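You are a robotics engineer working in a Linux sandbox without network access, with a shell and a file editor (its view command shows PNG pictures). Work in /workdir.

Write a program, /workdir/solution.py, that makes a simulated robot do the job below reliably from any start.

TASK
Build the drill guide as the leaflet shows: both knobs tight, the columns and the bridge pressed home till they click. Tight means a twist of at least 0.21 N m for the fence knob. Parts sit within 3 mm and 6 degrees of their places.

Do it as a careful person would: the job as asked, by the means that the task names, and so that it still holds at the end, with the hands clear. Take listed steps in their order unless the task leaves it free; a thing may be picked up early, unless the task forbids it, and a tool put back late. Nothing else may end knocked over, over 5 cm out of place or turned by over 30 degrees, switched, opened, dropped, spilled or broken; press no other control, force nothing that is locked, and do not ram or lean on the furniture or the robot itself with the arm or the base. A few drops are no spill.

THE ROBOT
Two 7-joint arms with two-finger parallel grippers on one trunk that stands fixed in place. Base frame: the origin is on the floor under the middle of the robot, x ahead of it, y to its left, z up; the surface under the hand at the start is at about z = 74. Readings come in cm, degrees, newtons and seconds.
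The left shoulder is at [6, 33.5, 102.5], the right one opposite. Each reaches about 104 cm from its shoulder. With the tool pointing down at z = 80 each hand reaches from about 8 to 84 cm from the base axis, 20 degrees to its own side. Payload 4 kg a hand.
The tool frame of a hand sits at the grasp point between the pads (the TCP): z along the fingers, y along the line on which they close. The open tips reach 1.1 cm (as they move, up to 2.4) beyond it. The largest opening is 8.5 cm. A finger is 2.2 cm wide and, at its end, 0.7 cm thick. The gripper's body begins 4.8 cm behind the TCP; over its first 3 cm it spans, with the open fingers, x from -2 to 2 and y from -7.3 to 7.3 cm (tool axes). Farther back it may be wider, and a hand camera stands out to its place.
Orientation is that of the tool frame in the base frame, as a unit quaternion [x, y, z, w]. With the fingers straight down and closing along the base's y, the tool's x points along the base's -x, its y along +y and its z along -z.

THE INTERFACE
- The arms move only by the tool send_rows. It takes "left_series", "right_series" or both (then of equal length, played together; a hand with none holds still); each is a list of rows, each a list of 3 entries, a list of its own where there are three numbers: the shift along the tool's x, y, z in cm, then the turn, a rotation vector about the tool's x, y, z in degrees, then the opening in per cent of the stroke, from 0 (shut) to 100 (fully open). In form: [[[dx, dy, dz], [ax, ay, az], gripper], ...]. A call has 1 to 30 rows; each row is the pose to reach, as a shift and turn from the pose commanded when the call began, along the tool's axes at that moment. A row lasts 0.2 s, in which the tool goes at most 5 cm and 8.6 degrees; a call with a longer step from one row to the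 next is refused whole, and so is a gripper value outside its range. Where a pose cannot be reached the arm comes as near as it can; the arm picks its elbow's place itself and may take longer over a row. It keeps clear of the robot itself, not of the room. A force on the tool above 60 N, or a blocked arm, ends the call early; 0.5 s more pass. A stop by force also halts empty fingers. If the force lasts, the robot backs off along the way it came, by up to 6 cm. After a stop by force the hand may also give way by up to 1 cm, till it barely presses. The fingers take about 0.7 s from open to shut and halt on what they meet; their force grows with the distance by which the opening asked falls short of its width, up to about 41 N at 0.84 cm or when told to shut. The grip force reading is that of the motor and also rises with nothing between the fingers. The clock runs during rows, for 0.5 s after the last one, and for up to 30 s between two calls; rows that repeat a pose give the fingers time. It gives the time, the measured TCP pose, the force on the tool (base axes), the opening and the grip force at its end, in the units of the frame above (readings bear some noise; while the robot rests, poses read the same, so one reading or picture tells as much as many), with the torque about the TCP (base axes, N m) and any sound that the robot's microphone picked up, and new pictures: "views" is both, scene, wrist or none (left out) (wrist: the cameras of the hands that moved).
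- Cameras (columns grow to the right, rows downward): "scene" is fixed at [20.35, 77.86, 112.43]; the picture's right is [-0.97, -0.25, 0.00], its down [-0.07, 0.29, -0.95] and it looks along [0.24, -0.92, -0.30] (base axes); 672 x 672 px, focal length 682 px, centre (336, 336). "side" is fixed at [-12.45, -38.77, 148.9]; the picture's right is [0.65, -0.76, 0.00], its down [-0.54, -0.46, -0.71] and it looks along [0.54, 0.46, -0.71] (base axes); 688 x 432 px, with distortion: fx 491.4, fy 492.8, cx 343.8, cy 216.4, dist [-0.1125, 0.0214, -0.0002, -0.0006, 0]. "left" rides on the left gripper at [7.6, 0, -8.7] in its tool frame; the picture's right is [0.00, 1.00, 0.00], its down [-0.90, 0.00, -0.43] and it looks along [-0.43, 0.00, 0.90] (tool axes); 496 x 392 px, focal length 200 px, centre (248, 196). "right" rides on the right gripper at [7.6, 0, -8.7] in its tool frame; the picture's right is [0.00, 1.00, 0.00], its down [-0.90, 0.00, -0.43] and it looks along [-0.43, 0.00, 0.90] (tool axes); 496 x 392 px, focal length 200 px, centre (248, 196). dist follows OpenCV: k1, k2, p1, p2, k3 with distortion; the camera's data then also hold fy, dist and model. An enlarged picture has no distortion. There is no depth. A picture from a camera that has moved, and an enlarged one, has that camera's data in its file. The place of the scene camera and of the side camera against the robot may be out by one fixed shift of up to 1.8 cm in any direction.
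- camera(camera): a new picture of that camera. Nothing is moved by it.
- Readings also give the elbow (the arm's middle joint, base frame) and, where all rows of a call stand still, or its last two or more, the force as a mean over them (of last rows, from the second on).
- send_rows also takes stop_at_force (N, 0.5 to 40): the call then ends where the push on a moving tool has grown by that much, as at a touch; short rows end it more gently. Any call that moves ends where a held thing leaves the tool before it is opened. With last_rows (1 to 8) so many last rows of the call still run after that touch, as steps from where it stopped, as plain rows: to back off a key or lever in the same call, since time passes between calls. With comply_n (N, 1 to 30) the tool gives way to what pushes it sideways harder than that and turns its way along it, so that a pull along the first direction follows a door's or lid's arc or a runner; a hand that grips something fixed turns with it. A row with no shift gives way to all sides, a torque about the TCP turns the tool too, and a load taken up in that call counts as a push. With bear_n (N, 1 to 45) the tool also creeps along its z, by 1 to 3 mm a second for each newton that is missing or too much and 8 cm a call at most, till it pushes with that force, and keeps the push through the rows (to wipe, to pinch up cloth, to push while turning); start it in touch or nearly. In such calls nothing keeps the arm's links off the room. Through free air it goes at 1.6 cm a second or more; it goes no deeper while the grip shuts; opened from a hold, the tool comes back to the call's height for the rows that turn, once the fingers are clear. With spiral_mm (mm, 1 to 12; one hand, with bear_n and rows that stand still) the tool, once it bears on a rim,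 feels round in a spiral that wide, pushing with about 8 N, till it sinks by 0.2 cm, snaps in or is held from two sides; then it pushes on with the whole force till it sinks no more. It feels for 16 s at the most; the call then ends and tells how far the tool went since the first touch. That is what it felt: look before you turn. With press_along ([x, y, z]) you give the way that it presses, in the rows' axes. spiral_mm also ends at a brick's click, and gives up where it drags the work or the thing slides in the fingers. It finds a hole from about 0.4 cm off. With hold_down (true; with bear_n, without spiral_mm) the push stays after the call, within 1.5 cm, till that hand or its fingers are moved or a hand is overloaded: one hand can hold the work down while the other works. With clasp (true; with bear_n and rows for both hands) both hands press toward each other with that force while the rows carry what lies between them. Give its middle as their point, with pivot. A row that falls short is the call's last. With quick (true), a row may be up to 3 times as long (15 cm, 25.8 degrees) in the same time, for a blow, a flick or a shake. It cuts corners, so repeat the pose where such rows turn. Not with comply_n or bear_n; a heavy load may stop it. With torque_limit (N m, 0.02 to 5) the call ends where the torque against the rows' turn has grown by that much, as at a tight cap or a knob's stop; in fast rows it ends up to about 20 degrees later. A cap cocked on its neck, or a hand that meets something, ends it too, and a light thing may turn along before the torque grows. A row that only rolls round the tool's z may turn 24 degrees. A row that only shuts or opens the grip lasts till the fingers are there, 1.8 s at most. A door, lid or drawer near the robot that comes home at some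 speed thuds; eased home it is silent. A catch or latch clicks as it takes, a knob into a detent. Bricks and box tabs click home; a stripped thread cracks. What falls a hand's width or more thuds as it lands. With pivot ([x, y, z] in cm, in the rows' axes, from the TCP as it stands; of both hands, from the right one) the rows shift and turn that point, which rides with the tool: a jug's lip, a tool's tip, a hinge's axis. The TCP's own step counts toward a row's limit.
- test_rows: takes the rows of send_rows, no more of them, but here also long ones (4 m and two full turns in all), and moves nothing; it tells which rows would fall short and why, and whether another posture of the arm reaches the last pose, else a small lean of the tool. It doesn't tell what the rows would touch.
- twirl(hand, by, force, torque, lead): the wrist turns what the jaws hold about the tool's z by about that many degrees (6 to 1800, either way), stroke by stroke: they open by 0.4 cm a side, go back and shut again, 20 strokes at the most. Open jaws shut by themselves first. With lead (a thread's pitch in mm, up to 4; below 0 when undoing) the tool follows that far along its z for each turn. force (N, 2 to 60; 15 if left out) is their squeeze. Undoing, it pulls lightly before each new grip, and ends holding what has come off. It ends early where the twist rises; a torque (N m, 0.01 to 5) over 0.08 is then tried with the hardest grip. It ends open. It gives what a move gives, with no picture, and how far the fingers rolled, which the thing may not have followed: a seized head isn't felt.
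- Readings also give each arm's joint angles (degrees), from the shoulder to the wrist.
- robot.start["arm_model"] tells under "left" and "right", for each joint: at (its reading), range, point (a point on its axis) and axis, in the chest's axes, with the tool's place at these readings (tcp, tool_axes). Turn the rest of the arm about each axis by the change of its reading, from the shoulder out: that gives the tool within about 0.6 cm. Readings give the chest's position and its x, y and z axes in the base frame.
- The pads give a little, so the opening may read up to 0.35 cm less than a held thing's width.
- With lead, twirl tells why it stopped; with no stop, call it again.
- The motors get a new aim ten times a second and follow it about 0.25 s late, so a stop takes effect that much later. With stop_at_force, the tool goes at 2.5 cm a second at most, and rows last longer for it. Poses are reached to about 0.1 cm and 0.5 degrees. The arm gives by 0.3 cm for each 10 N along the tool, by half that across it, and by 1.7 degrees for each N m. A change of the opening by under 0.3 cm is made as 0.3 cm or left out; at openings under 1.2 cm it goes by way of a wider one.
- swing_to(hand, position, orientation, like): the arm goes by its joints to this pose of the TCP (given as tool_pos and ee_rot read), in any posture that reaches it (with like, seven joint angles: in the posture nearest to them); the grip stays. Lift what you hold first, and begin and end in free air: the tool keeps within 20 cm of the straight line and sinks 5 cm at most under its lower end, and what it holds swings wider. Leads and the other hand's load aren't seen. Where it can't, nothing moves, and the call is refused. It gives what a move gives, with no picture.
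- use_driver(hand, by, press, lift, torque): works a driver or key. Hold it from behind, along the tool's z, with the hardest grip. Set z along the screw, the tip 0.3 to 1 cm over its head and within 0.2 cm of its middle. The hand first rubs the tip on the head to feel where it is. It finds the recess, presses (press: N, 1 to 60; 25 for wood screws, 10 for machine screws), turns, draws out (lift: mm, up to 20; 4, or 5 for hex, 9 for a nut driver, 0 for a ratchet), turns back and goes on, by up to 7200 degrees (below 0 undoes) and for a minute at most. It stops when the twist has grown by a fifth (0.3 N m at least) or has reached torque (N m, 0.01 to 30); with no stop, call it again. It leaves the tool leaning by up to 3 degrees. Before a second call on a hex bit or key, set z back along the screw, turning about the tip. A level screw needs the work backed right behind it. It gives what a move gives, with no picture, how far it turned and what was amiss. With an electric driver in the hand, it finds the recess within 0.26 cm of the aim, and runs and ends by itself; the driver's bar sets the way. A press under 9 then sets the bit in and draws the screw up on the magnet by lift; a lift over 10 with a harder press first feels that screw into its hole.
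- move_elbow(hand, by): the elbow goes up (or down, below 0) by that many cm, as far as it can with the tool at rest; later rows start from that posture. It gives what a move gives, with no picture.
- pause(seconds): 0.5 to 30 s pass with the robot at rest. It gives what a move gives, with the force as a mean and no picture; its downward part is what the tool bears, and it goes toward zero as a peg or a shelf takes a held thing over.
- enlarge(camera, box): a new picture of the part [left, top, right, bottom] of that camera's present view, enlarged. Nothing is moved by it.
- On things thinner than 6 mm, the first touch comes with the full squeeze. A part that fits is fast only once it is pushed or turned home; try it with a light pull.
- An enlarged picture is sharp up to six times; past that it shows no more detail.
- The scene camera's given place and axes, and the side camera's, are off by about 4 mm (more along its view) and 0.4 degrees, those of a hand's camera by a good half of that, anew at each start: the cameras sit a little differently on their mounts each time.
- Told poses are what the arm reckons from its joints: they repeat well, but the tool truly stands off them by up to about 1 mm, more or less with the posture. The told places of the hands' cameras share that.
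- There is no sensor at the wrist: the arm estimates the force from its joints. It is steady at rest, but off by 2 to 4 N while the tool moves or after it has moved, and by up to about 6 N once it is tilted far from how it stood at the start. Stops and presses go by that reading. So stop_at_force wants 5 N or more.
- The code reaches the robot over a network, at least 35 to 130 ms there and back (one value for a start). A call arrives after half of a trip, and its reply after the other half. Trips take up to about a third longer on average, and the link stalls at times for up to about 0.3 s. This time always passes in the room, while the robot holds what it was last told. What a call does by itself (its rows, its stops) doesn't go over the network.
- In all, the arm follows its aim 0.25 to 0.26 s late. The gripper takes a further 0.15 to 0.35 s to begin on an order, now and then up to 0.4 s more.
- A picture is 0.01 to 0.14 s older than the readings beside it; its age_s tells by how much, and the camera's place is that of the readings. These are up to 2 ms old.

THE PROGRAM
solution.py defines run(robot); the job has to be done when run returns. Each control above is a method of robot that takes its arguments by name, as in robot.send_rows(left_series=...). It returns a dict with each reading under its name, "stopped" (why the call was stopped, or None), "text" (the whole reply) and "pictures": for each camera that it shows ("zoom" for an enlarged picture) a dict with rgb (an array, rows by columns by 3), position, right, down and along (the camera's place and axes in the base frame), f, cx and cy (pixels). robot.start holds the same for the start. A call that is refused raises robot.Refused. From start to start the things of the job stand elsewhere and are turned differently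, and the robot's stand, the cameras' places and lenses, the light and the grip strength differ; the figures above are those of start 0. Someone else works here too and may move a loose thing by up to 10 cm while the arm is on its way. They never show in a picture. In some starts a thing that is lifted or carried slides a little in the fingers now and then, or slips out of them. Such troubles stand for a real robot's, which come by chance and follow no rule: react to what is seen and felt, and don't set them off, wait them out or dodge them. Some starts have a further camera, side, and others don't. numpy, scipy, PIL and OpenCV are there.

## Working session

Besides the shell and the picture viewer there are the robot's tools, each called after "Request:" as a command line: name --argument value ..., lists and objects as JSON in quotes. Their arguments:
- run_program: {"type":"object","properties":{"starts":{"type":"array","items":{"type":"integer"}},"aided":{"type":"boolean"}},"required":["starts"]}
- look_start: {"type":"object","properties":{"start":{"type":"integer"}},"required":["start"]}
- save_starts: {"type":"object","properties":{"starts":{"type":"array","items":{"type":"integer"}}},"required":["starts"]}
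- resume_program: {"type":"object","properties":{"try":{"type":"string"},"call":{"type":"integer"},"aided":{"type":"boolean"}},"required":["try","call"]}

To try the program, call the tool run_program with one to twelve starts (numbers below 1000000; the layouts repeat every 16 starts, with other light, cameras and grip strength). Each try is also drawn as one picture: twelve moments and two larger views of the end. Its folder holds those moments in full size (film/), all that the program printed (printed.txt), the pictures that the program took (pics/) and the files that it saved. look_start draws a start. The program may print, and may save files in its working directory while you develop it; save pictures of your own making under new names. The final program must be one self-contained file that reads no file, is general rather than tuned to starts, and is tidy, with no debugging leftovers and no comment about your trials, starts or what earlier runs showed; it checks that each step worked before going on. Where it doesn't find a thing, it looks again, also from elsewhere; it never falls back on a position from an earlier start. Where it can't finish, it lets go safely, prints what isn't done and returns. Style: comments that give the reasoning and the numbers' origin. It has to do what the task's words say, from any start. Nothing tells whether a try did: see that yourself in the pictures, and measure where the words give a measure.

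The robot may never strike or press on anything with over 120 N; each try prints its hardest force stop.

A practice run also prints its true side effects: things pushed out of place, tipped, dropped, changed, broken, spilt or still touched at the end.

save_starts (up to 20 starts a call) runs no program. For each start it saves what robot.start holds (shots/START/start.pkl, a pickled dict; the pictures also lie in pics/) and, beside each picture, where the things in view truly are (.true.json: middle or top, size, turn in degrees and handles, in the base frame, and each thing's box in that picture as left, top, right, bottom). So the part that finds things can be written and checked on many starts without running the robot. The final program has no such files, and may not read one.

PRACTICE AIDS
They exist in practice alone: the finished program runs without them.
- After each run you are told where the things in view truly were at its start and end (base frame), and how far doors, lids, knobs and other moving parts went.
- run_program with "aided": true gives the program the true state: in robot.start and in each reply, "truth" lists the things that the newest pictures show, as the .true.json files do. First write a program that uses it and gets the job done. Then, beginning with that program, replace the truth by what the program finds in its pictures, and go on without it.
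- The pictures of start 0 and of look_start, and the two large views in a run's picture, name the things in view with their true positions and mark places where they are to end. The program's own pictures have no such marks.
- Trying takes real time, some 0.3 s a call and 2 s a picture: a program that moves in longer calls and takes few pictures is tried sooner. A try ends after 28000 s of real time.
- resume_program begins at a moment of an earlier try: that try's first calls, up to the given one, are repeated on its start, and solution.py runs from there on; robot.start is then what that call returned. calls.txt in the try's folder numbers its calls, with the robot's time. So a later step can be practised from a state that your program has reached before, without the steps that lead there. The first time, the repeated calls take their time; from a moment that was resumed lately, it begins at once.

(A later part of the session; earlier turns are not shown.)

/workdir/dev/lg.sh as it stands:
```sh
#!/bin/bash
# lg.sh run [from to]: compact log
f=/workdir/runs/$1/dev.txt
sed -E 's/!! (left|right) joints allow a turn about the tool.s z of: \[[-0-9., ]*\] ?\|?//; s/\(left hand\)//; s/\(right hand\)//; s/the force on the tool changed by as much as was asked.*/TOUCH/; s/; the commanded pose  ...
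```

```bash
cd /workdir/dev; ./lg.sh 029_start77 570 590 | cut -c1-180 | grep -v "play_of"; ./lg.sh 029_start78 | grep -B16 -A30 "TROUBLE" | cut -c1-170 | grep -v "play_of"
```

```text
 570 969.7 . r 14 [ -7.48 -19.99 14.67] F [2.2, 1.5, -0.2] Mz -0.08 w 5.04 0.0 [23, 16, 0, 121, 24, 31, 116] 
 572 973.2 . r 22 [-12.14 -19.22 14.68] F [0.9, 0.2, -1.6] Mz -0.02 w 5.04 0.0 [34, 31, 30, 100, -17, 71, 3] 
 573 978.3 inspect depth stop [ -9.34 -19.04 5.22] tilt 0 yaw -5 score 0.35 ERR [ 0.09 0.03 -0.05] tilt 0/0 from [ -9.68 -19.17 5.28] 0.49 
 574 978.3 . r 7 [-11.28 -20.58 14.6 ] F [0.0, -0.7, -0.7] Mz -0.03 w 5.04 0.0 [35, 30, 22, 100, -3, 67, 27] 
 576 983.2 . r 22 [ -8.25 -16.99 14.57] F [2.1, 0.9, -2.4] Mz 0.0 w 5.04 0.0 [49, 23, 54, 121, -50, 47, -81] 
 578 988.3 . r 30 [ -7.64 -20.17 14.59] F [2.4, -0.7, -1.0] Mz -0.08 w 5.04 0.1 [34, 18, 13, 118, 15, 35, 75] 
 579 995.1 . r 5 [ -7.57 -20.62 14.6 ] F [0.9, 1.8, 1.2] Mz -0.08 w 5.04 0.1 [33, 18, 9, 118, 22, 37, 98] 
 580 996.7 inspect depth stop [ -9.26 -19.06 5.21] tilt 0 yaw 9 score 0.36 ERR [ 0.17 -0. -0.05] tilt 0/0 from [ -9.34 -19.04 5.22] 0.35 
 580 996.7 plan_for right True cost 0.1 gap 0.80 drop 0.3 lean 0 0 held [0. 0. 1.46] goal [-0.95 2.25 9.28] 0 
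 581 996.7 . r 15 [ -9.3 -19.09 9.71] F [-0.3, -0.6, 1.7] Mz -0.01 w 3.44 0.1 [33, 27, 22, 114, -14, 41, 37] 
 582 1002.0 fit take 1 shift [-0.06 -0.09 0.01] turn [ 0.29 0.03 -0. ] support 0.43 ERR [ 0.11 -0.09 -0.04] tilt 0/0
 582 1002.0 scored take 1 0.41 shift [-0.05 -0.1 0.01] turn 0.3 ERR [ 0.11 -0.09 -0.04] tilt 0/0
 582 1002.0 fit take 4 shift [ 0.01 -0.01 -0. ] turn [-0.35 -0.25 0.01] support 0.34 ERR [ 0.19 -0.01 -0.06] tilt 1/0
 583 1002.0 . r 2 [ -9.3 -19.07 9.5 ] F [0.0, 0.0, 0.8] Mz -0.02 w 3.44 0.0 [33, 27, 22, 115, -14, 40, 36] 
 584 1003.2 . r 8 {'saf': 6.0} [ -9.33 -19.15 6.51] F [1.6, 2.0, -0.9] Mz 0.06 w 3.44 0.0 [31, 31, 20, 116, -16, 34, 38] 
 585 1005.4 . r 1 [ -9.33 -19.15 6.51] F [1.7, 2.1, -0.8] Mz 0.05 w 1.81 30.7 [31, 31, 20, 116, -16, 34, 38] 
 586 1006.6 . r 2 [ -9.3 -19.06 8.55] F [-0.1, -0.4, -1.1] Mz -0.11 w 1.81 30.6 [33, 28, 23, 115, -16, 38, 38] 
 587 1007.6 . r 23 [-0.93 2.24 21.47] F [1.7, -0.2, -2.1] Mz -0.03 w 1.77 30.0 [29, 37, -10, 68, 6, 74, 137] 
 589 1012.8 fit measure_hold 2 shift [-0.06 0.07 -0. ] turn [-0.2 -0.28 0. ] support 0.40 ERR [-0.14 0.1 -0.09] tilt 1/1
 589 1012.8 fit measure_hold 2 shift [-0.07 0.08 -0.57] turn [-0.08 -0.84 0. ] support 0.59 ERR [-0.12 0.11 0.48] tilt 1/1
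 589 1012.8 fit measure_hold 2 shift [-0.02 0. -0.22] turn [ 0.01 -6.26 0.01] support 0.30 ERR [ 0.59 -0.01 0.21] tilt 22/1
 589 1012.8 fit measure_hold 2 shift [-0.11 0.03 -1.01] turn [ -0.21 -13.01 0.02] support 0.37 ERR [-0.67 0.07 1.02] tilt 3/1
 589 1012.8 fit measure_guide 2 shift [0.16 0.05 0. ] turn [-0. 0. 0.06] support 0.50 base [ 0.41 -0.24 -0.02] -2.1
 590 1012.8 . r 2 [-0.8 2.2 20.09] F [1.2, 2.4, -0.4] Mz 0.06 w 1.77 30.8 [29, 39, -10, 68, 6, 74, 138] 
 525 810.8 >> do spring
 526 810.8 . l 14 [ 0.3 24.36 11.54] F [-0.1, -1.9, 0.8] Mz -0.03 w 2.86 0.0 [4, 21, -4, 123, 27, 22, 127] 
 528 814.6 . l 22 [-1.69 23.96 11.55] F [0.8, -1.6, 0.7] Mz -0.1 w 2.86 0.0 [19, 38, 27, 93, -16, 71, 13] 
 529 819.6 inspect spring [-0.4 24.01 2.99] tilt 0 yaw -1 score 0.52 ERR [0.13 0.04 0.03] tilt 0/0 from [-0.56 23.95 2.99] 0.40 
 529 819.6 plan_for left True cost 1.5 gap 0.80 drop 3.2 lean 0 0 held [0. 0. 2.48] goal [1.88 5.58 4.81] 0 
 530 819.6 . l 7 [-0.43 24.06 9.79] F [-1.0, -0.3, 1.9] Mz -0.09 w 3.64 0.1 [27, 31, 36, 110, -25, 46, -7] 
 531 823.2 fit take 1 shift [-0.03 0.07 -0.01] turn [-0.08 0.15 0.01] support 0.67 ERR [0.1 0.11 0.02] tilt 0/0
 531 823.2 fit take 3 shift [-0.01 0. -0. ] turn [-0.02 0.23 0. ] support 0.53 ERR [0.12 0.04 0.03] tilt 0/0
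 532 823.2 . l 2 [-0.52 24.05 8.39] F [0.3, -1.5, 1.4] Mz -0.04 w 3.64 0.0 [26, 33, 34, 111, -26, 44, -6] 
 533 824.3 . l 8 {'saf': 6.0} [-0.52 24.11 5.43] F [0.2, 0.0, 0.0] Mz -0.07 w 3.64 0.1 [24, 36, 32, 112, -29, 39, -3] 
 534 826.4 . l 1 [-0.5 23.99 5.44] F [-1.2, -0.5, 0.5] Mz -0.09 w 2.07 35.1 [24, 36, 31, 112, -29, 40, -3] 
 535 827.8 . l 2 [-0.5 24.05 7.45] F [-0.2, -0.4, 0.2] Mz -0.02 w 2.01 32.4 [25, 34, 33, 111, -27, 43, -5] 
 536 828.7 . l 13 [ 1.78 5.81 24.63] F [-0.8, 3.7, 0.9] Mz -0.11 w 2.01 35.7 [44, 27, 30, 82, -13, 74, -11] 
 538 831.9 fit measure_hold 2 shift [-0.02 -0.06 0. ] turn [ 0.46 -0.41 -0. ] support 0.56 ERR [0.18 0.01 2.02] tilt 1/1
 538 831.9 fit measure_hold 2 shift [ 0.11 -0.03 0.46] turn [ 0.26 7.45 -0.08] support 0.49 ERR [ 0.3 -0.02 1.56] tilt 7/1
 538 831.9 fit measure_guide 2 shift [ 0. 0.08 -0. ] turn [-0. -0. -0.31] support 0.20 base [0.23 0.21 0.01] -1.9
 538 831.9 TROUBLE insert the base is no longer where it was seen
 538 831.9 >> recover
 538 831.9 >> lay_down
 539 831.9 . l 11 [-0.57 24.07 10.36] F [1.2, -1.1, -0.2] Mz -0.03 w 2.01 36.1 [26, 31, 35, 109, -24, 47, -7] 
 540 835.2 fit measure_hold 1 shift [-0.03 -0. -0. ] turn [ 0.03 -0.3 -0. ] support 0.45 ERR [0.07 0.06 2.05] tilt 1/1
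 540 835.2 fit measure_hold 1 shift [ 0.15 -0.02 1.46] turn [-0.18 -9.71 -0.06] support 0.55 ERR [0.21 0.15 0.59] tilt 10/1
 541 835.2 . l 2 [-0.49 23.96 10.39] F [1.0, -0.6, -0.1] Mz -0.01 w 2.01 35.7 [27, 30, 35, 110, -24, 46, -7] 
 542 836.2 . l 18 {'saf': 6.0} [-0.62 24.02 7.46] F [-0.7, 0.0, 1.6] Mz -0.03 w 2.01 36.1 [25, 34, 33, 111, -28, 42, -4] stopped in row 12 : TOUCH
 543 839.2 . l 8 {'saf': 6.0} [-0.49 23.95 7.44] F [-1.5, -0.3, 1.7] Mz -0.1 w 2.01 35.8 [25, 34, 33, 111, -28, 42, -4] stopped in row 3 : TOUCH
 544 840.4 . l 8 {'saf': 6.0} [-0.49 23.96 7.44] F [-1.5, -0.2, 2.0] Mz -0.08 w 2.01 35.5 [25, 34, 33, 111, -28, 42, -4] stopped in row 3 : TOUCH
 545 841.5 . l 1 [-0.49 23.96 7.44] F [-1.4, -0.3, 1.4] Mz -0.09 w 2.92 0.0 [25, 34, 33, 111, -28, 42, -4] 
 546 842.7 . l 3 [-0.56 23.98 10.95] F [-0.2, -1.7, -1.1] Mz -0.25 w 2.92 0.0 [27, 30, 36, 110, -24, 47, -7] 
 546 843.9 >> find_guide
 547 843.9 . l 14 [-0.78 1.76 23.36] F [0.0, -0.1, 0.0] Mz -0.04 w 2.92 0.1 [41, 27, 15, 81, -5, 74, 33] 
 549 847.5 . l 18 [-2.18 0.15 21.46] F [0.3, 0.4, 0.8] Mz 0.14 w 2.92 0.0 [34, 17, -8, 103, 20, 46, 124] 
 550 851.8 fit measure_guide 2 shift [-0.01 -0.58 -0. ] turn [ 0. -0. -2.42] support 0.19 base [ 0.21 -0.45 0.01] -4.0
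 551 851.8 . l 6 [-8.17 0.1 31.66] F [-0.1, -0.5, -1.0] Mz -0.01 w 2.92 0.1 [36, 7, -12, 97, 16, 64, 124] 
 553 854.3 . l 30 [ 6.59 5.62 31.74] F [0.3, -1.2, 0.4] Mz -0.11 w 2.92 0.1 [25, 38, 27, 52, -30, 104, -47] 
 554 860.9 find_base 0.33 [47.74 5.77 75.24] -4.0 (8s)
 554 860.9 fit measure_guide 4 shift [-0.03 -0. -0. ] turn [-0. 0. -0.03] support 0.57 base [ 0.18 -1.17 -0.01] -4.0
 555 860.9 . l 10 [-1.41 23.37 13.55] F [-0.6, -0.4, -1.0] Mz -0.07 w 2.92 0.0 [14, 34, 29, 96, -26, 71, -15] 
 557 872.3 . l 20 [-0.4 25.06 13.5 ] F [-1.1, -1.5, -0.1] Mz -0.06 w 2.92 0.0 [19, 25, 7, 109, 19, 47, 72] 
 558 877.0 inspect spring [-0.53 24.01 3. ] tilt 0 yaw -2 score 0.58 ERR [0. 0.04 0.04] tilt 0/0 from [-0.46 24.03 4.99] 1.00 
 559 877.0 . l 5 [-0.17 24.9 11.55] F [-0.7, -1.6, 1.6] Mz 0.01 w 2.92 0.1 [17, 25, 4, 115, 26, 36, 84] 
 561 879.0 . l 22 [-1.37 23.41 11.56] F [0.9, -1.9, 0.2] Mz -0.05 w 2.92 0.1 [14, 36, 29, 97, -27, 68, -13] 
 563 884.0 . l 12 [-0.12 23.18 11.56] F [-0.8, -0.4, -0.8] Mz -0.1 w 2.92 0.0 [23, 28, 44, 118, -53, 48, -65] 
 564 887.1 inspect spring [-0.54 23.94 2.98] tilt 0 yaw -0 score 0.44 ERR [-0.02 -0.04 0.02] tilt 0/0 from [-0.53 24.01 3. ] 0.58 
 564 887.1 plan_for left True cost 1.5 gap 0.80 drop 3.2 lean 0 0 held [0. 0. 2.48] goal [2.06 4.22 4.79] 0 
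 565 887.1 . l 14 [-0.67 23.92 9.79] F [-0.2, 0.3, -0.1] Mz -0.07 w 3.64 0.0 [25, 30, 31, 110, -22, 44, -10] 
 566 892.1 fit take 1 shift [-0.02 0.07 0. ] turn [-0.04 0.82 -0. ] support 0.64 ERR [-0.04 0.03 0.02] tilt 1/0
 566 892.1 fit take 4 shift [ 0. 0.01 -0.01] turn [0.14 0.4 0.11] support 0.51 ERR [-0.01 -0.02 0.01] tilt 0/0
```

```bash
cd /workdir/dev; wc -l a_geom.py b_parts.py c_fit.py d_find.py e_arm.py f_plan.py g_knob.py g_job.py; cat mk.sh; cat g_job.py | head -420
```

```text
   275 a_geom.py
    94 b_parts.py
   261 c_fit.py
   412 d_find.py
   311 e_arm.py
   284 f_plan.py
    96 g_knob.py
   565 g_job.py
  2298 total
#!/bin/bash
cd /workdir/dev; cat a_geom.py b_parts.py c_fit.py d_find.py e_arm.py f_plan.py g_knob.py g_job.py > /workdir/solution.py
[ "$1" = final ] || cat z_dev.py $@ >> /workdir/solution.py
python -m py_compile /workdir/solution.py && wc -l /workdir/solution.py


# ---------------------------------------------------------------------------
# The job
# ---------------------------------------------------------------------------

TABLE = 74.0  # from the task; a touch on the base corrects it
COLUMN_TOP, CARRIAGE_AT = PLATE + COLUMN.height, np.array([1.5, 0, 5.6])  # the carriage rests on the springs
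LUG_TOP = CARRIAGE_AT + LUG_AT + 8.2 * UP
KNOB_START = 3.0  # where a knob stands on the first turn of its thread
SURE = 0.3  # from close by, parts score 0.4 to 0.8 and things mistaken for them under 0.25
SEATED = 0.35  # in its place, and so in plain view, a part scores over 0.4
SWING_SAG = 5.0  # how far the tool may sink in a swing of the arm
HOVER = 1.3  # room under a part over its place, also for one that has slid in the fingers


class Step:
    """A part goes to `at` on the base.

    entry: its height where it first meets what it goes into or onto; mouths: where they meet.
    may_drop: how far above its place it may be let go, being guided from there.
    """

    def __init__(self, kind, at, entry, mouths, may_drop=0.0):
        self.kind, self.seat, self.entry, self.may_drop = kind, pose(at), entry, may_drop
        self.mouths = np.reshape(mouths, (-1, 3))
        self.start = shifted(self.seat, (KNOB_START - at[2]) * UP) if kind is KNOB else self.seat
        self.midway = (self.start + self.seat) / 2

    def has(self, T):
        """Whether a pose on the base is the part's place, to the task's 3 mm and 6 degrees, screwed down or not."""
        offs = [off_seat(self.kind, T, place) for place in (self.start, self.midway, self.seat)]
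        return any(shift < 0.3 and turn < 6 for shift, turn in offs)


COLUMN_TOPS = [at + COLUMN_TOP * UP for at in COLUMN_AT]
# The leaflet's steps 2 to 9; step 1, the base, lies ready. Of two places the one farther from the rack comes first.
STEPS = [
    Step(FENCE, (-4.8, 0, PLATE - 1.0), STUD - 1.0, [at + STUD * UP for at in STUD_AT]),
    Step(BUSH, BUSH_AT + (PLATE - 1.1) * UP, PLATE, BUSH_AT + PLATE * UP, 0.55),
    *[Step(KNOB, at + (PLATE + 1.2) * UP, STUD, at + STUD * UP) for at in STUD_AT],
    *[Step(COLUMN, at + PLATE * UP, BOSS, at + BOSS * UP) for at in COLUMN_AT],
    *[Step(SEAT, at + BOSS * UP, COLUMN_TOP, at + COLUMN_TOP * UP, 8.0) for at in COLUMN_AT],
    *[Step(SPRING, at + (BOSS + SEAT.height) * UP, COLUMN_TOP, at + COLUMN_TOP * UP, 6.0) for at in COLUMN_AT],
    Step(CARRIAGE, CARRIAGE_AT, COLUMN_TOP - 5.2, COLUMN_TOPS, 1.0),
    Step(RING, COLUMN_AT[0] + LUG_TOP * UP, COLUMN_TOP, COLUMN_TOPS[0], 2.5),
    Step(STOP, LUG_TOP - 4.5 * UP, LUG_TOP[2], LUG_TOP, 2.0),
    Step(BRIDGE, (1.5, 0, COLUMN_TOP - 1.0), COLUMN_TOP, COLUMN_TOPS),
]
LEVEL = (0.02, 0.02)  # the base lies flat: its slack in degrees about x and y


def off_seat(kind, T, seat):
    """How far a part is from a place, in cm and degrees, spins and turnings that change nothing aside."""
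    shift = norm(apply(T, kind.middle) - apply(seat, kind.middle))
    if not kind.round:
        return shift, norm(rotvec(seat[:3, :3].T @ T[:3, :3]))
    tilt = tilt_of(inv(seat) @ T)
    return shift, min(tilt, 180 - tilt) if kind.reversible else tilt


class Job:
    def __init__(self, robot):
        self.rig, self.bench = Rig(robot), Bench(TABLE)
        self.hands = [Hand(self.rig, name) for name in ("left", "right")]
        self.active = self.hands[0]
        self.views = []  # the latest close views of the part that is next
        self.misses = []  # parts, as they were seen, that the fingers then failed to get
        self.turned = 0  # how far the knob that was put on last has been run down

    # -- getting about

    def fly_to(self, hand, goal, opening=None):
        if hand.balks:
            hand.straighten()
        if hand.balks > 2 and Space(self.bench).headroom(hand.aim[None], hand)[0] < -SWING_SAG:
            hand.swing(self.high_rest(hand))
        poses, rising = route(Space(self.bench), hand, goal)
        # The fingers open only once they are up and clear.
        later = hand.opening if opening is None else opening
        hand.fly(poses, [hand.opening] * rising + [later] * (len(poses) - rising))
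        # Rolling the tool lets the elbow wander, which uses up the wrist's range.
        if abs(hand.swivel() - 15) > 45:
            self.rig.call("move_elbow", hand=hand.name, by=25)
            hand.fly([goal])

    def high_rest(self, hand):
        return shifted(hand.rest, (SWING_SAG + 1 + max(Space(self.bench).headroom(hand.rest[None], hand)[0], 0)) * UP)

    def park(self, hand):
        if not near(hand.aim, hand.rest, 2, 20):
            self.fly_to(hand, hand.rest)

    def travel(self, hand, goal, opening=None):
        for other in self.hands:
            if other is not hand:
                self.park(other)
        self.active = hand
        if hand.is_wound():
            self.fly_to(hand, self.high_rest(hand))
            hand.swing(hand.aim)
        self.fly_to(hand, goal, opening)

    def look_at(self, target, radius, count=2, without=()):
        """Pictures of a place from different sides, by the hand that is at work unless it is across the board."""
        space, others, views = Space(self.bench), self.bench.bodies(without), []
        for hand in sorted(self.hands, key=lambda h: -h.side * target[1] - 20 * (h is self.active)):
            for tool in lookouts(space, hand, target, radius, count - len(views), others) if len(views) < count else ():
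                self.travel(hand, tool)
                views.append(hand.look(around(target, radius)))
        if not views:
            raise Trouble("no camera can be brought to the place")
        return views

    # -- the first look round

    def station(self, hand, eye, target, spin):
        """Brings the camera to a place given from the base, or as near to it as the arm's reach allows."""
        centre = self.bench.base[:3, 3]
        tools = np.array([viewpoint(centre + eye + [ahead, 0, 0], centre + target, spin)
                          for ahead in sorted(range(-28, 17, 2), key=abs)])
        self.travel(hand, tools[(hand.leeway(tools) > 0).argmax()])

    def base_view(self, hand):
        corners = [(x, y, z) for x in (-7, 7) for y in (-9.5, 9.5) for z in (0, 3)]
        return hand.look(self.bench.base[:3, 3] + corners)

    def overview(self, hand):
        """Pictures of the hand's half of the bench from three sides, and of the base from the same places."""
        wide, of_base, s = [], [], hand.side
        for eye, target, spin in (((-15, 14 * s, 33), (-2, 17 * s, 0), 90), ((12, 10 * s, 31), (8, 14 * s, 0), 180),
                                  ((-3, 30 * s, 33), (0, 16 * s, 0), 265)):
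            self.station(hand, np.array(eye), np.array(target), spin * s)
            # The part of the picture above the fingers, in two halves for twice the detail.
            wide += [hand.snap([0, 0, 256, 232]), hand.snap([240, 0, 496, 232])]
            of_base.append(self.base_view(hand))
        return wide, of_base

    def touch_base(self, hand):
        """The height of the board, felt on the base's plate between bush hole and edge."""
        spot = apply(self.bench.base, [4.2, 0, PLATE]) + tip_of(0) * UP
        self.travel(hand, self.upright_over(hand, spot + 1.5 * UP), 0.0)
        if hand.feel(shifted(hand.aim, -3 * UP), 0.15):
            raise Trouble("the fingers did not meet the base")
        return hand.pose()[2, 3] - tip_of(0) - PLATE

    def upright_over(self, hand, point):
        """A pose with the tool straight down at a point, spun as little as is handy from where it is."""
        spins = np.arange(-180, 180, 15.0)
        tools = pose(point, aimed([0, 0, 0], lean_and_spin(hand.aim[:3, :3])[1] + spins))
        crowded = Space(self.bench).shortfall(tools, 0.0, 0.0) > 0
        return tools[(awkwardness(hand, tools) + abs(spins) / 300 + 5 * crowded).argmin()]

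    def survey(self):
        """Finds the base, trues the cameras on it, and lists the parts and what stands round them."""
        bench = self.bench
        wide = [hand.view(self.rig.call("camera", camera=hand.name)["pictures"][hand.name]) for hand in self.hands]
        if bench.find_base(wide) < 0.15:
            raise Trouble("the base is not in sight")
        of_base = []
        for hand in sorted(self.hands, key=lambda h: abs(h.pose()[1, 3] - bench.base[1, 3])):
            # Until the bench is mapped, the hands keep above the height of the columns in their rack.
            bench.clutter[:] = bench.base[2, 3] + COLUMN.height
            bench.clutter[norm(bench.grid.points()[..., :2] - bench.base[:2, 3]) < 18] = 0
            views = self.overview(hand)
            wide, of_base = wide + views[0], of_base + views[1]
            for eye, spin in (((3, 3 * hand.side, 21), 220), ((-7, -3 * hand.side, 20), 50)):
                self.station(hand, np.array(eye), UP, spin * hand.side)
                of_base.append(self.base_view(hand))
            board = bench.base[:3, 3] + Grid((-16, -26), (12, 26), 1.0).points().reshape(-1, 3)
            seen = [sample(v.rgb, v.project(board[v.shows(board)])[None])[0] for v in views[0]]
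            hand.lens.gains = (BOARD_RGB / np.median(np.vstack(seen), 0)).astype(np.float32)
        bench.find_base(wide)
        bench.base, borne = calibrate(of_base, bench.base, 0.3)
        if borne < 0.3:
            raise Trouble("the views of the base don't agree")
        bench.base[2, 3] = self.touch_base(self.active)
        bench.base, _ = calibrate(of_base, bench.base, 0.005)
        if not bench.find_board(wide):
            raise Trouble("the parts board is not in sight")
        bench.find_clutter(wide)
        bench.loose = []
        for family in FAMILIES:
            bench.find_parts(family, wide)

    def seek_base(self):
        """Looks for the base from high up, turning the cameras to several parts of the bench."""
        for hand, y in itertools.product(self.hands, (15, -5)):
            self.travel(hand, viewpoint(np.array([38, y * hand.side, 114]), np.array([48, 0, TABLE]), 180 * hand.side))
            if self.bench.find_base([hand.snap([0, 0, 496, 392])]) >= 0.15:
                return

    # -- finding things afresh

    def measure_guide(self, views, shift, turn, others=()):
        """Fits the base and what is on it, if it has moved by no more than this. Tells whether it was found."""
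        guide, slack = Guide(self.bench.built), (shift, shift, 0.01, *LEVEL, turn)
        others = list(others) + self.bench.fixed + [part.body for part in self.bench.loose]
        T, _ = settle(guide, self.bench.base, views, slack, others)
        T, borne = fit_pose(guide, T, views, slack, others, prior=self.bench.base)
        if borne > 0.28:
            self.bench.base = T
        return borne > 0.28

    def find_guide(self):
        """Measures the base anew, wherever it has been pushed or turned to."""
        bench, before = self.bench, self.bench.base
        views = self.look_at(before[:3, 3] + 2 * UP, 11)
        if not self.measure_guide(views, 0.6, 4.0):
            views += self.look_at(before[:3, 3], 19)
            if not (bench.find_base(views) and self.measure_guide(views, 0.6, 4.0)):
                bench.base = before
                raise Trouble("the base is not to be seen")

    def inspect(self, suspect, seat, count):
        """Looks closely at what was taken for a part. Gives the part, or its look-alike, that fits best there."""
        bench, kind = self.bench, suspect.kind
        self.views = self.look_at(suspect.middle, kind.radius + 2.5, count, [suspect])
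        bench.loose.remove(suspect)
        grid = Grid(suspect.middle - kind.radius - 3, suspect.middle + kind.radius + 3, 0.2)
        guesses = [suspect.T]
        if norm((suspect.middle - bench.base[:3, 3])[:2]) < 11:  # it may have fallen onto the base, or into place
            guesses += [shifted(suspect.T, PLATE * UP), seat]
        found = [part for rival in next(family for family in FAMILIES if kind in family) if bench.missing(rival)
                 for part in Search(bench, rival, self.views, grid).places(likely=guesses if rival is kind else ())[:3]]
        for part in found:
            part.score *= 0.7 ** sum(part.overlaps(miss) for miss in self.misses)
        return max(found + [Part(kind, suspect.T, FAINT)], key=lambda p: p.score + 0.05 * (p.kind is kind))

    def locate(self, kind, seat):
        """A loose part of the kind, just seen from close by. It looks wider and wider for one that is gone."""
        bench, rejected = self.bench, []
        family = next(family for family in FAMILIES if kind in family)
        for _ in range(8):
            suspects = [part for part in bench.loose if part.kind is kind]
            if not suspects:
                bench.find_parts(family, sum((self.overview(hand)[0] for hand in self.hands), []), rejected)
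                if not any(part.kind is kind for part in bench.loose):
                    break
                continue
            suspect = min(suspects, key=lambda p: norm(p.middle - bench.base[:3, 3]) + 30 * (p.score < SURE))
            part = self.inspect(suspect, seat, 2)
            if part.score > FAINT and (part.score < PLAIN or norm(part.middle - suspect.middle) > 1.5):
                bench.loose.append(part)  # it may have been only partly in the pictures
                part = self.inspect(part, seat, 3)
            if part.score > SURE:
                bench.loose.append(part)
                if part.kind is kind:
                    return part
                continue
            rejected.append(part)
            if suspect.score > SURE:  # it was there: someone has moved it, by 10 cm at most, or it has rolled
                ground = np.append(suspect.middle[:2], bench.floor.max() + 1)
                bench.find_parts(family, self.look_at(ground, 13 + kind.radius / 2, 3), rejected)
        part = max([p for p in rejected if p.kind is kind], key=lambda p: p.score, default=None)
        if part is None or part.score < 0.6 * SURE:
            raise Trouble(f"no {kind.name} is to be seen")
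        bench.loose.append(part)
        self.views = []
        return part

    # -- taking and putting

    def take(self, part, plan):
        hand, kind, opening = plan.hand, part.kind, plan.width + 2 * plan.gap
        # It stops with the tips short of the part, to look whether the part is still there.
        skin = apply(inv(plan.grasp), kind.shape.skin()[0])
        top = skin[(abs(skin[:, 0]) < 2) & (abs(skin[:, 1]) < 4), 2].min()
        short = np.clip(tip_of(plan.width) - top + 1.5, 3, 7)
        self.travel(hand, Space(self.bench).backed_off(part.T @ plan.grasp, plan.width, plan.gap, short), opening)
        view, others = hand.look(around(part.middle, kind.radius + 1)), self.bench.bodies([part])
        # Either its edges or its colour may tell: metal looks dull from some sides, and a coil has no clean edge.
        slack = (0.15, 0.15, 0.1, 2, 2, 2)
        if (fit_pose(kind.shape, part.T, [view], slack, others)[1] < 0.5
                and scored(kind, part.T, [view], others, slack).score < 0.4 * min(part.score, 0.5)):
            raise Trouble(f"the {kind.name} is no longer where it was seen")
        views = [view] + [v for v in self.views if v.lens is hand.lens]
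        part.T, _ = fit_pose(kind.shape, part.T, views, (0.15, 0.15, 0.04, 1, 1, 2), others, reaches=(0.15, 0.1, 0.07))
        tool = part.T @ plan.grasp
        hand.go(tool @ pose(-3 * UP))
        if not hand.feel(tool, 0.4):
            if norm(hand.pose()[:3, 3] - tool[:3, 3]) > 0.4:
                raise Trouble(f"the fingers met something on their way to the {kind.name}")
            hand.go(hand.aim @ pose(-0.08 * UP))
        hand.jaws(0.0)
        if not -0.45 < hand.width() - plan.width < 0.35:
            hand.jaws(opening)
            raise Trouble(f"the fingers closed to {hand.width():.1f} cm, not on the {kind.name}")
        # The pads have brought the part into their middle and square to them.
        T = inv(hand.pose()) @ part.T
        T[1] = inv(plan.grasp)[1]
        u, _, vt = np.linalg.svd(T[:3, :3])
        hand.held, hand.held_width, hand.source = Part(kind, pose(T[:3, 3], u @ vt)), hand.width(), part.T
        self.bench.loose.remove(part)
        # What stands upright may be in a holder and goes straight up; what lies may be under an edge.
        hand.go(shifted(hand.aim, 2 * UP) if tilt_of(part.T) < 20 else hand.aim @ pose(-2 * UP))

    def drag(self, part):
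        """Draws a part into the open. The pads grip it better than the bench does."""
        hand, tool, shift = plan_drag(self.bench, part, self.hands)
        self.travel(hand, shifted(tool, 1.5 * UP), 0.0)
        if hand.feel(shifted(tool, -0.8 * UP), 0.15):
            hand.go(shifted(tool, 1.5 * UP))
            raise Trouble(f"the finger tips did not meet the {part.kind.name}")
        hand.play([hand.aim] * 3 + leg(hand.aim, shifted(hand.aim, shift), step=0.4), bear_n=7,
                  press_along=(-UP @ tool[:3, :3]).tolist())
        part.T = shifted(part.T, shift)
        hand.go(shifted(hand.aim, 5 * UP))

    def measure_hold(self, hand, views):
        """Fits the part in the fingers.

        One viewpoint tells its depth poorly, so its height in the fingers is trusted unless it has plainly slid.
        """
        held, tool, others = hand.held, hand.pose(), self.bench.bodies()
        shape, T, axes = held.kind.shape, tool @ held.T, tool[:3, :3]
        firm, borne = fit_pose(shape, T, views, (0.15, 0.05, 0.05, 0.7, 2, 1), others, axes)
        fits = [(firm, 1.2 * borne + 0.02)]
        # A long part that doesn't fit may also have swung about the middle of the pads.
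        for turn in (0, -16, 16) if borne < PLAIN and held.kind.radius > 4 else (0,):
            swung = nudged(T, np.append(0 * UP, turn * axes[:, 1]), apply(tool, UP))
            slid, _ = settle(shape, swung, views, (0.5, 0.08, 1.0, 1, 15, 1.5), others, axes)
            fits.append(fit_pose(shape, slid, views, (0.15, 0.05, 0.6, 0.7, 10, 1), others, axes, prior=swung))
        held.T = inv(tool) @ max(fits, key=lambda fit: fit[1])[0]
        return max([borne] + [fit[1] for fit in fits[1:]])

    def let_go(self, hand, T):
        """Opens the fingers and backs off. The part is then taken to be at T."""
        self.bench.loose.append(Part(hand.held.kind, T))
        hand.held = None
        hand.jaws(hand.held_width + 2 * RELEASE_GAP)
        hand.go(Space(self.bench).backed_off(hand.aim, hand.held_width, RELEASE_GAP))

    def lay_down(self, hand, goal):
        """Sets the held part down at a pose on the bench."""
        # A holder is 4.5 deep at the most.
        self.travel(hand, shifted(goal, (5 if tilt_of(goal) < 20 else 2) * UP) @ inv(hand.held.T))
        middle = apply(hand.pose() @ hand.held.T, hand.held.kind.middle)
        self.measure_hold(hand, [hand.look(around(middle, hand.held.kind.radius + 1))])
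        tool = goal @ inv(hand.held.T)
        hand.go(shifted(tool, (hand.aim[2, 3] - tool[2, 3]) * UP))
        hand.feel(shifted(tool, -0.1 * UP))
        self.let_go(hand, hand.pose() @ hand.held.T)

    def play_of(self, step, views, load):
        """How far the step's mouths lie from where the guide as a whole puts them: its parts have some play."""
        bench, shifts = self.bench, []
        for mouth, (kind, seat) in itertools.product(step.mouths, bench.built):
            local, T = apply(inv(seat), mouth), bench.base @ seat
            if kind in (COLUMN, CARRIAGE) and kind.shape.distance(local, False) < 0.05:
                others = [body for body in bench.bodies() if not np.allclose(body[1], T)] + [load]
                seen, _ = fit_pose(kind.shape, T, views, (0.1, 0.1, 0.01, 0.3, 0.3, 0.3), others, reaches=(0.12, 0.07))
                shifts.append(apply(seen, local) - apply(T, local))
        return np.clip(np.mean(shifts or [0 * UP], 0), -0.15, 0.15) * [1, 1, 0]

    def insert(self, step, plan):
        """Lines the held part up over its place by picture and lowers it by feel."""
        hand, bench, kind = plan.hand, self.bench, step.kind
        seat = inv(bench.base) @ plan.goal
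        rise, offset = step.entry - step.start[2, 3], 0 * UP

        def tool_at(height):
            return shifted(bench.base @ seat, offset + height * UP) @ inv(hand.held.T)

        def above():
            return hand.pose()[2, 3] - tool_at(0)[2, 3]

        self.travel(hand, tool_at(rise + HOVER))
        # The fits leave 0.5 mm of play, and the arm misses by up to 1. The picture is least sure along the
        # tool's x, so further tries go that way first.
        for aside in ((0, 0), (0, 0), (-0.1, 0), (0.1, 0), (0, 0.08), (0, -0.08), (-0.2, 0), (0.2, 0)):
            T = hand.pose() @ hand.held.T
            mouth = min(apply(bench.base, step.mouths), key=lambda p: norm(p - (hand.pose() @ CAMERA)[:3, 3]))
            views = [hand.look(around([mouth, mouth + HOVER * UP], 2.4)),
                     hand.look(np.vstack([around(mouth, 5), apply(T, np.vstack(kind.shape.corners()))]))]
            if self.measure_hold(hand, views) < 0.15:
                raise Trouble(f"the {kind.name} can't be made out in the fingers")
            load = kind.shape, hand.pose() @ hand.held.T
            if not self.measure_guide(views, 0.25, 1.0, [load]):
                raise Trouble("the base is no longer where it was seen")
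            offset = self.play_of(step, views, load) + rot_z(yaw_of(hand.aim)) @ [*aside, 0]
            hand.go(tool_at(rise + 0.5))
            if hand.feel(tool_at(rise - 0.5), 0.15):
                # Well in, a stop means that the part rubs; it is guided there and may be pushed a little harder.
                for force in (6, 8, 10):
                    if (hand.feel(tool_at(plan.drop - 0.1 * (plan.drop == 0)), 0.4, force)
                            or not plan.drop + 0.4 < above() < rise - 1.0):
                        break
            if above() < plan.drop + 0.4:
                break
            hand.go(shifted(hand.aim, (rise + HOVER - above()) * UP))
        else:
            raise Trouble(f"the {kind.name} doesn't go in")
        if kind in (COLUMN, BRIDGE) and tilt_of(hand.aim) > 170:
            hand.press(28)
            hand.play(leg(hand.aim, shifted(hand.aim, 0.8 * UP)))
        self.let_go(hand, bench.base @ step.start)

    def recover(self):
        """After a trouble: puts back what is still held, and notes where a lost part fell."""
        for hand in self.hands:
            if hand.held and not hand.has_lost():
                with reported():
                    self.lay_down(hand, hand.source)
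            if hand.has_lost():
                T, kind, hand.held = hand.pose() @ hand.held.T, hand.held.kind, None
                fall = apply(T, kind.shape.skin()[0])[:, 2].min() - self.bench.floor.max()
                self.bench.loose.append(Part(kind, shifted(T, -fall * UP)))

    # -- fastening

    def hold_base(self, hand, busy):
        """Presses the base down with one hand. Its own weight holds it against only about 0.3 N m."""
        tool = steadying_pose(self.bench, hand, busy)
        self.fly_to(hand, shifted(tool, UP), 0.0)
        if hand.feel(shifted(tool, -UP), 0.15):
            raise Trouble("the fingers did not meet the base")
        hand.press(20, hold_down=True, press_along=(-UP @ tool[:3, :3]).tolist())

    def tighten(self, step):
```

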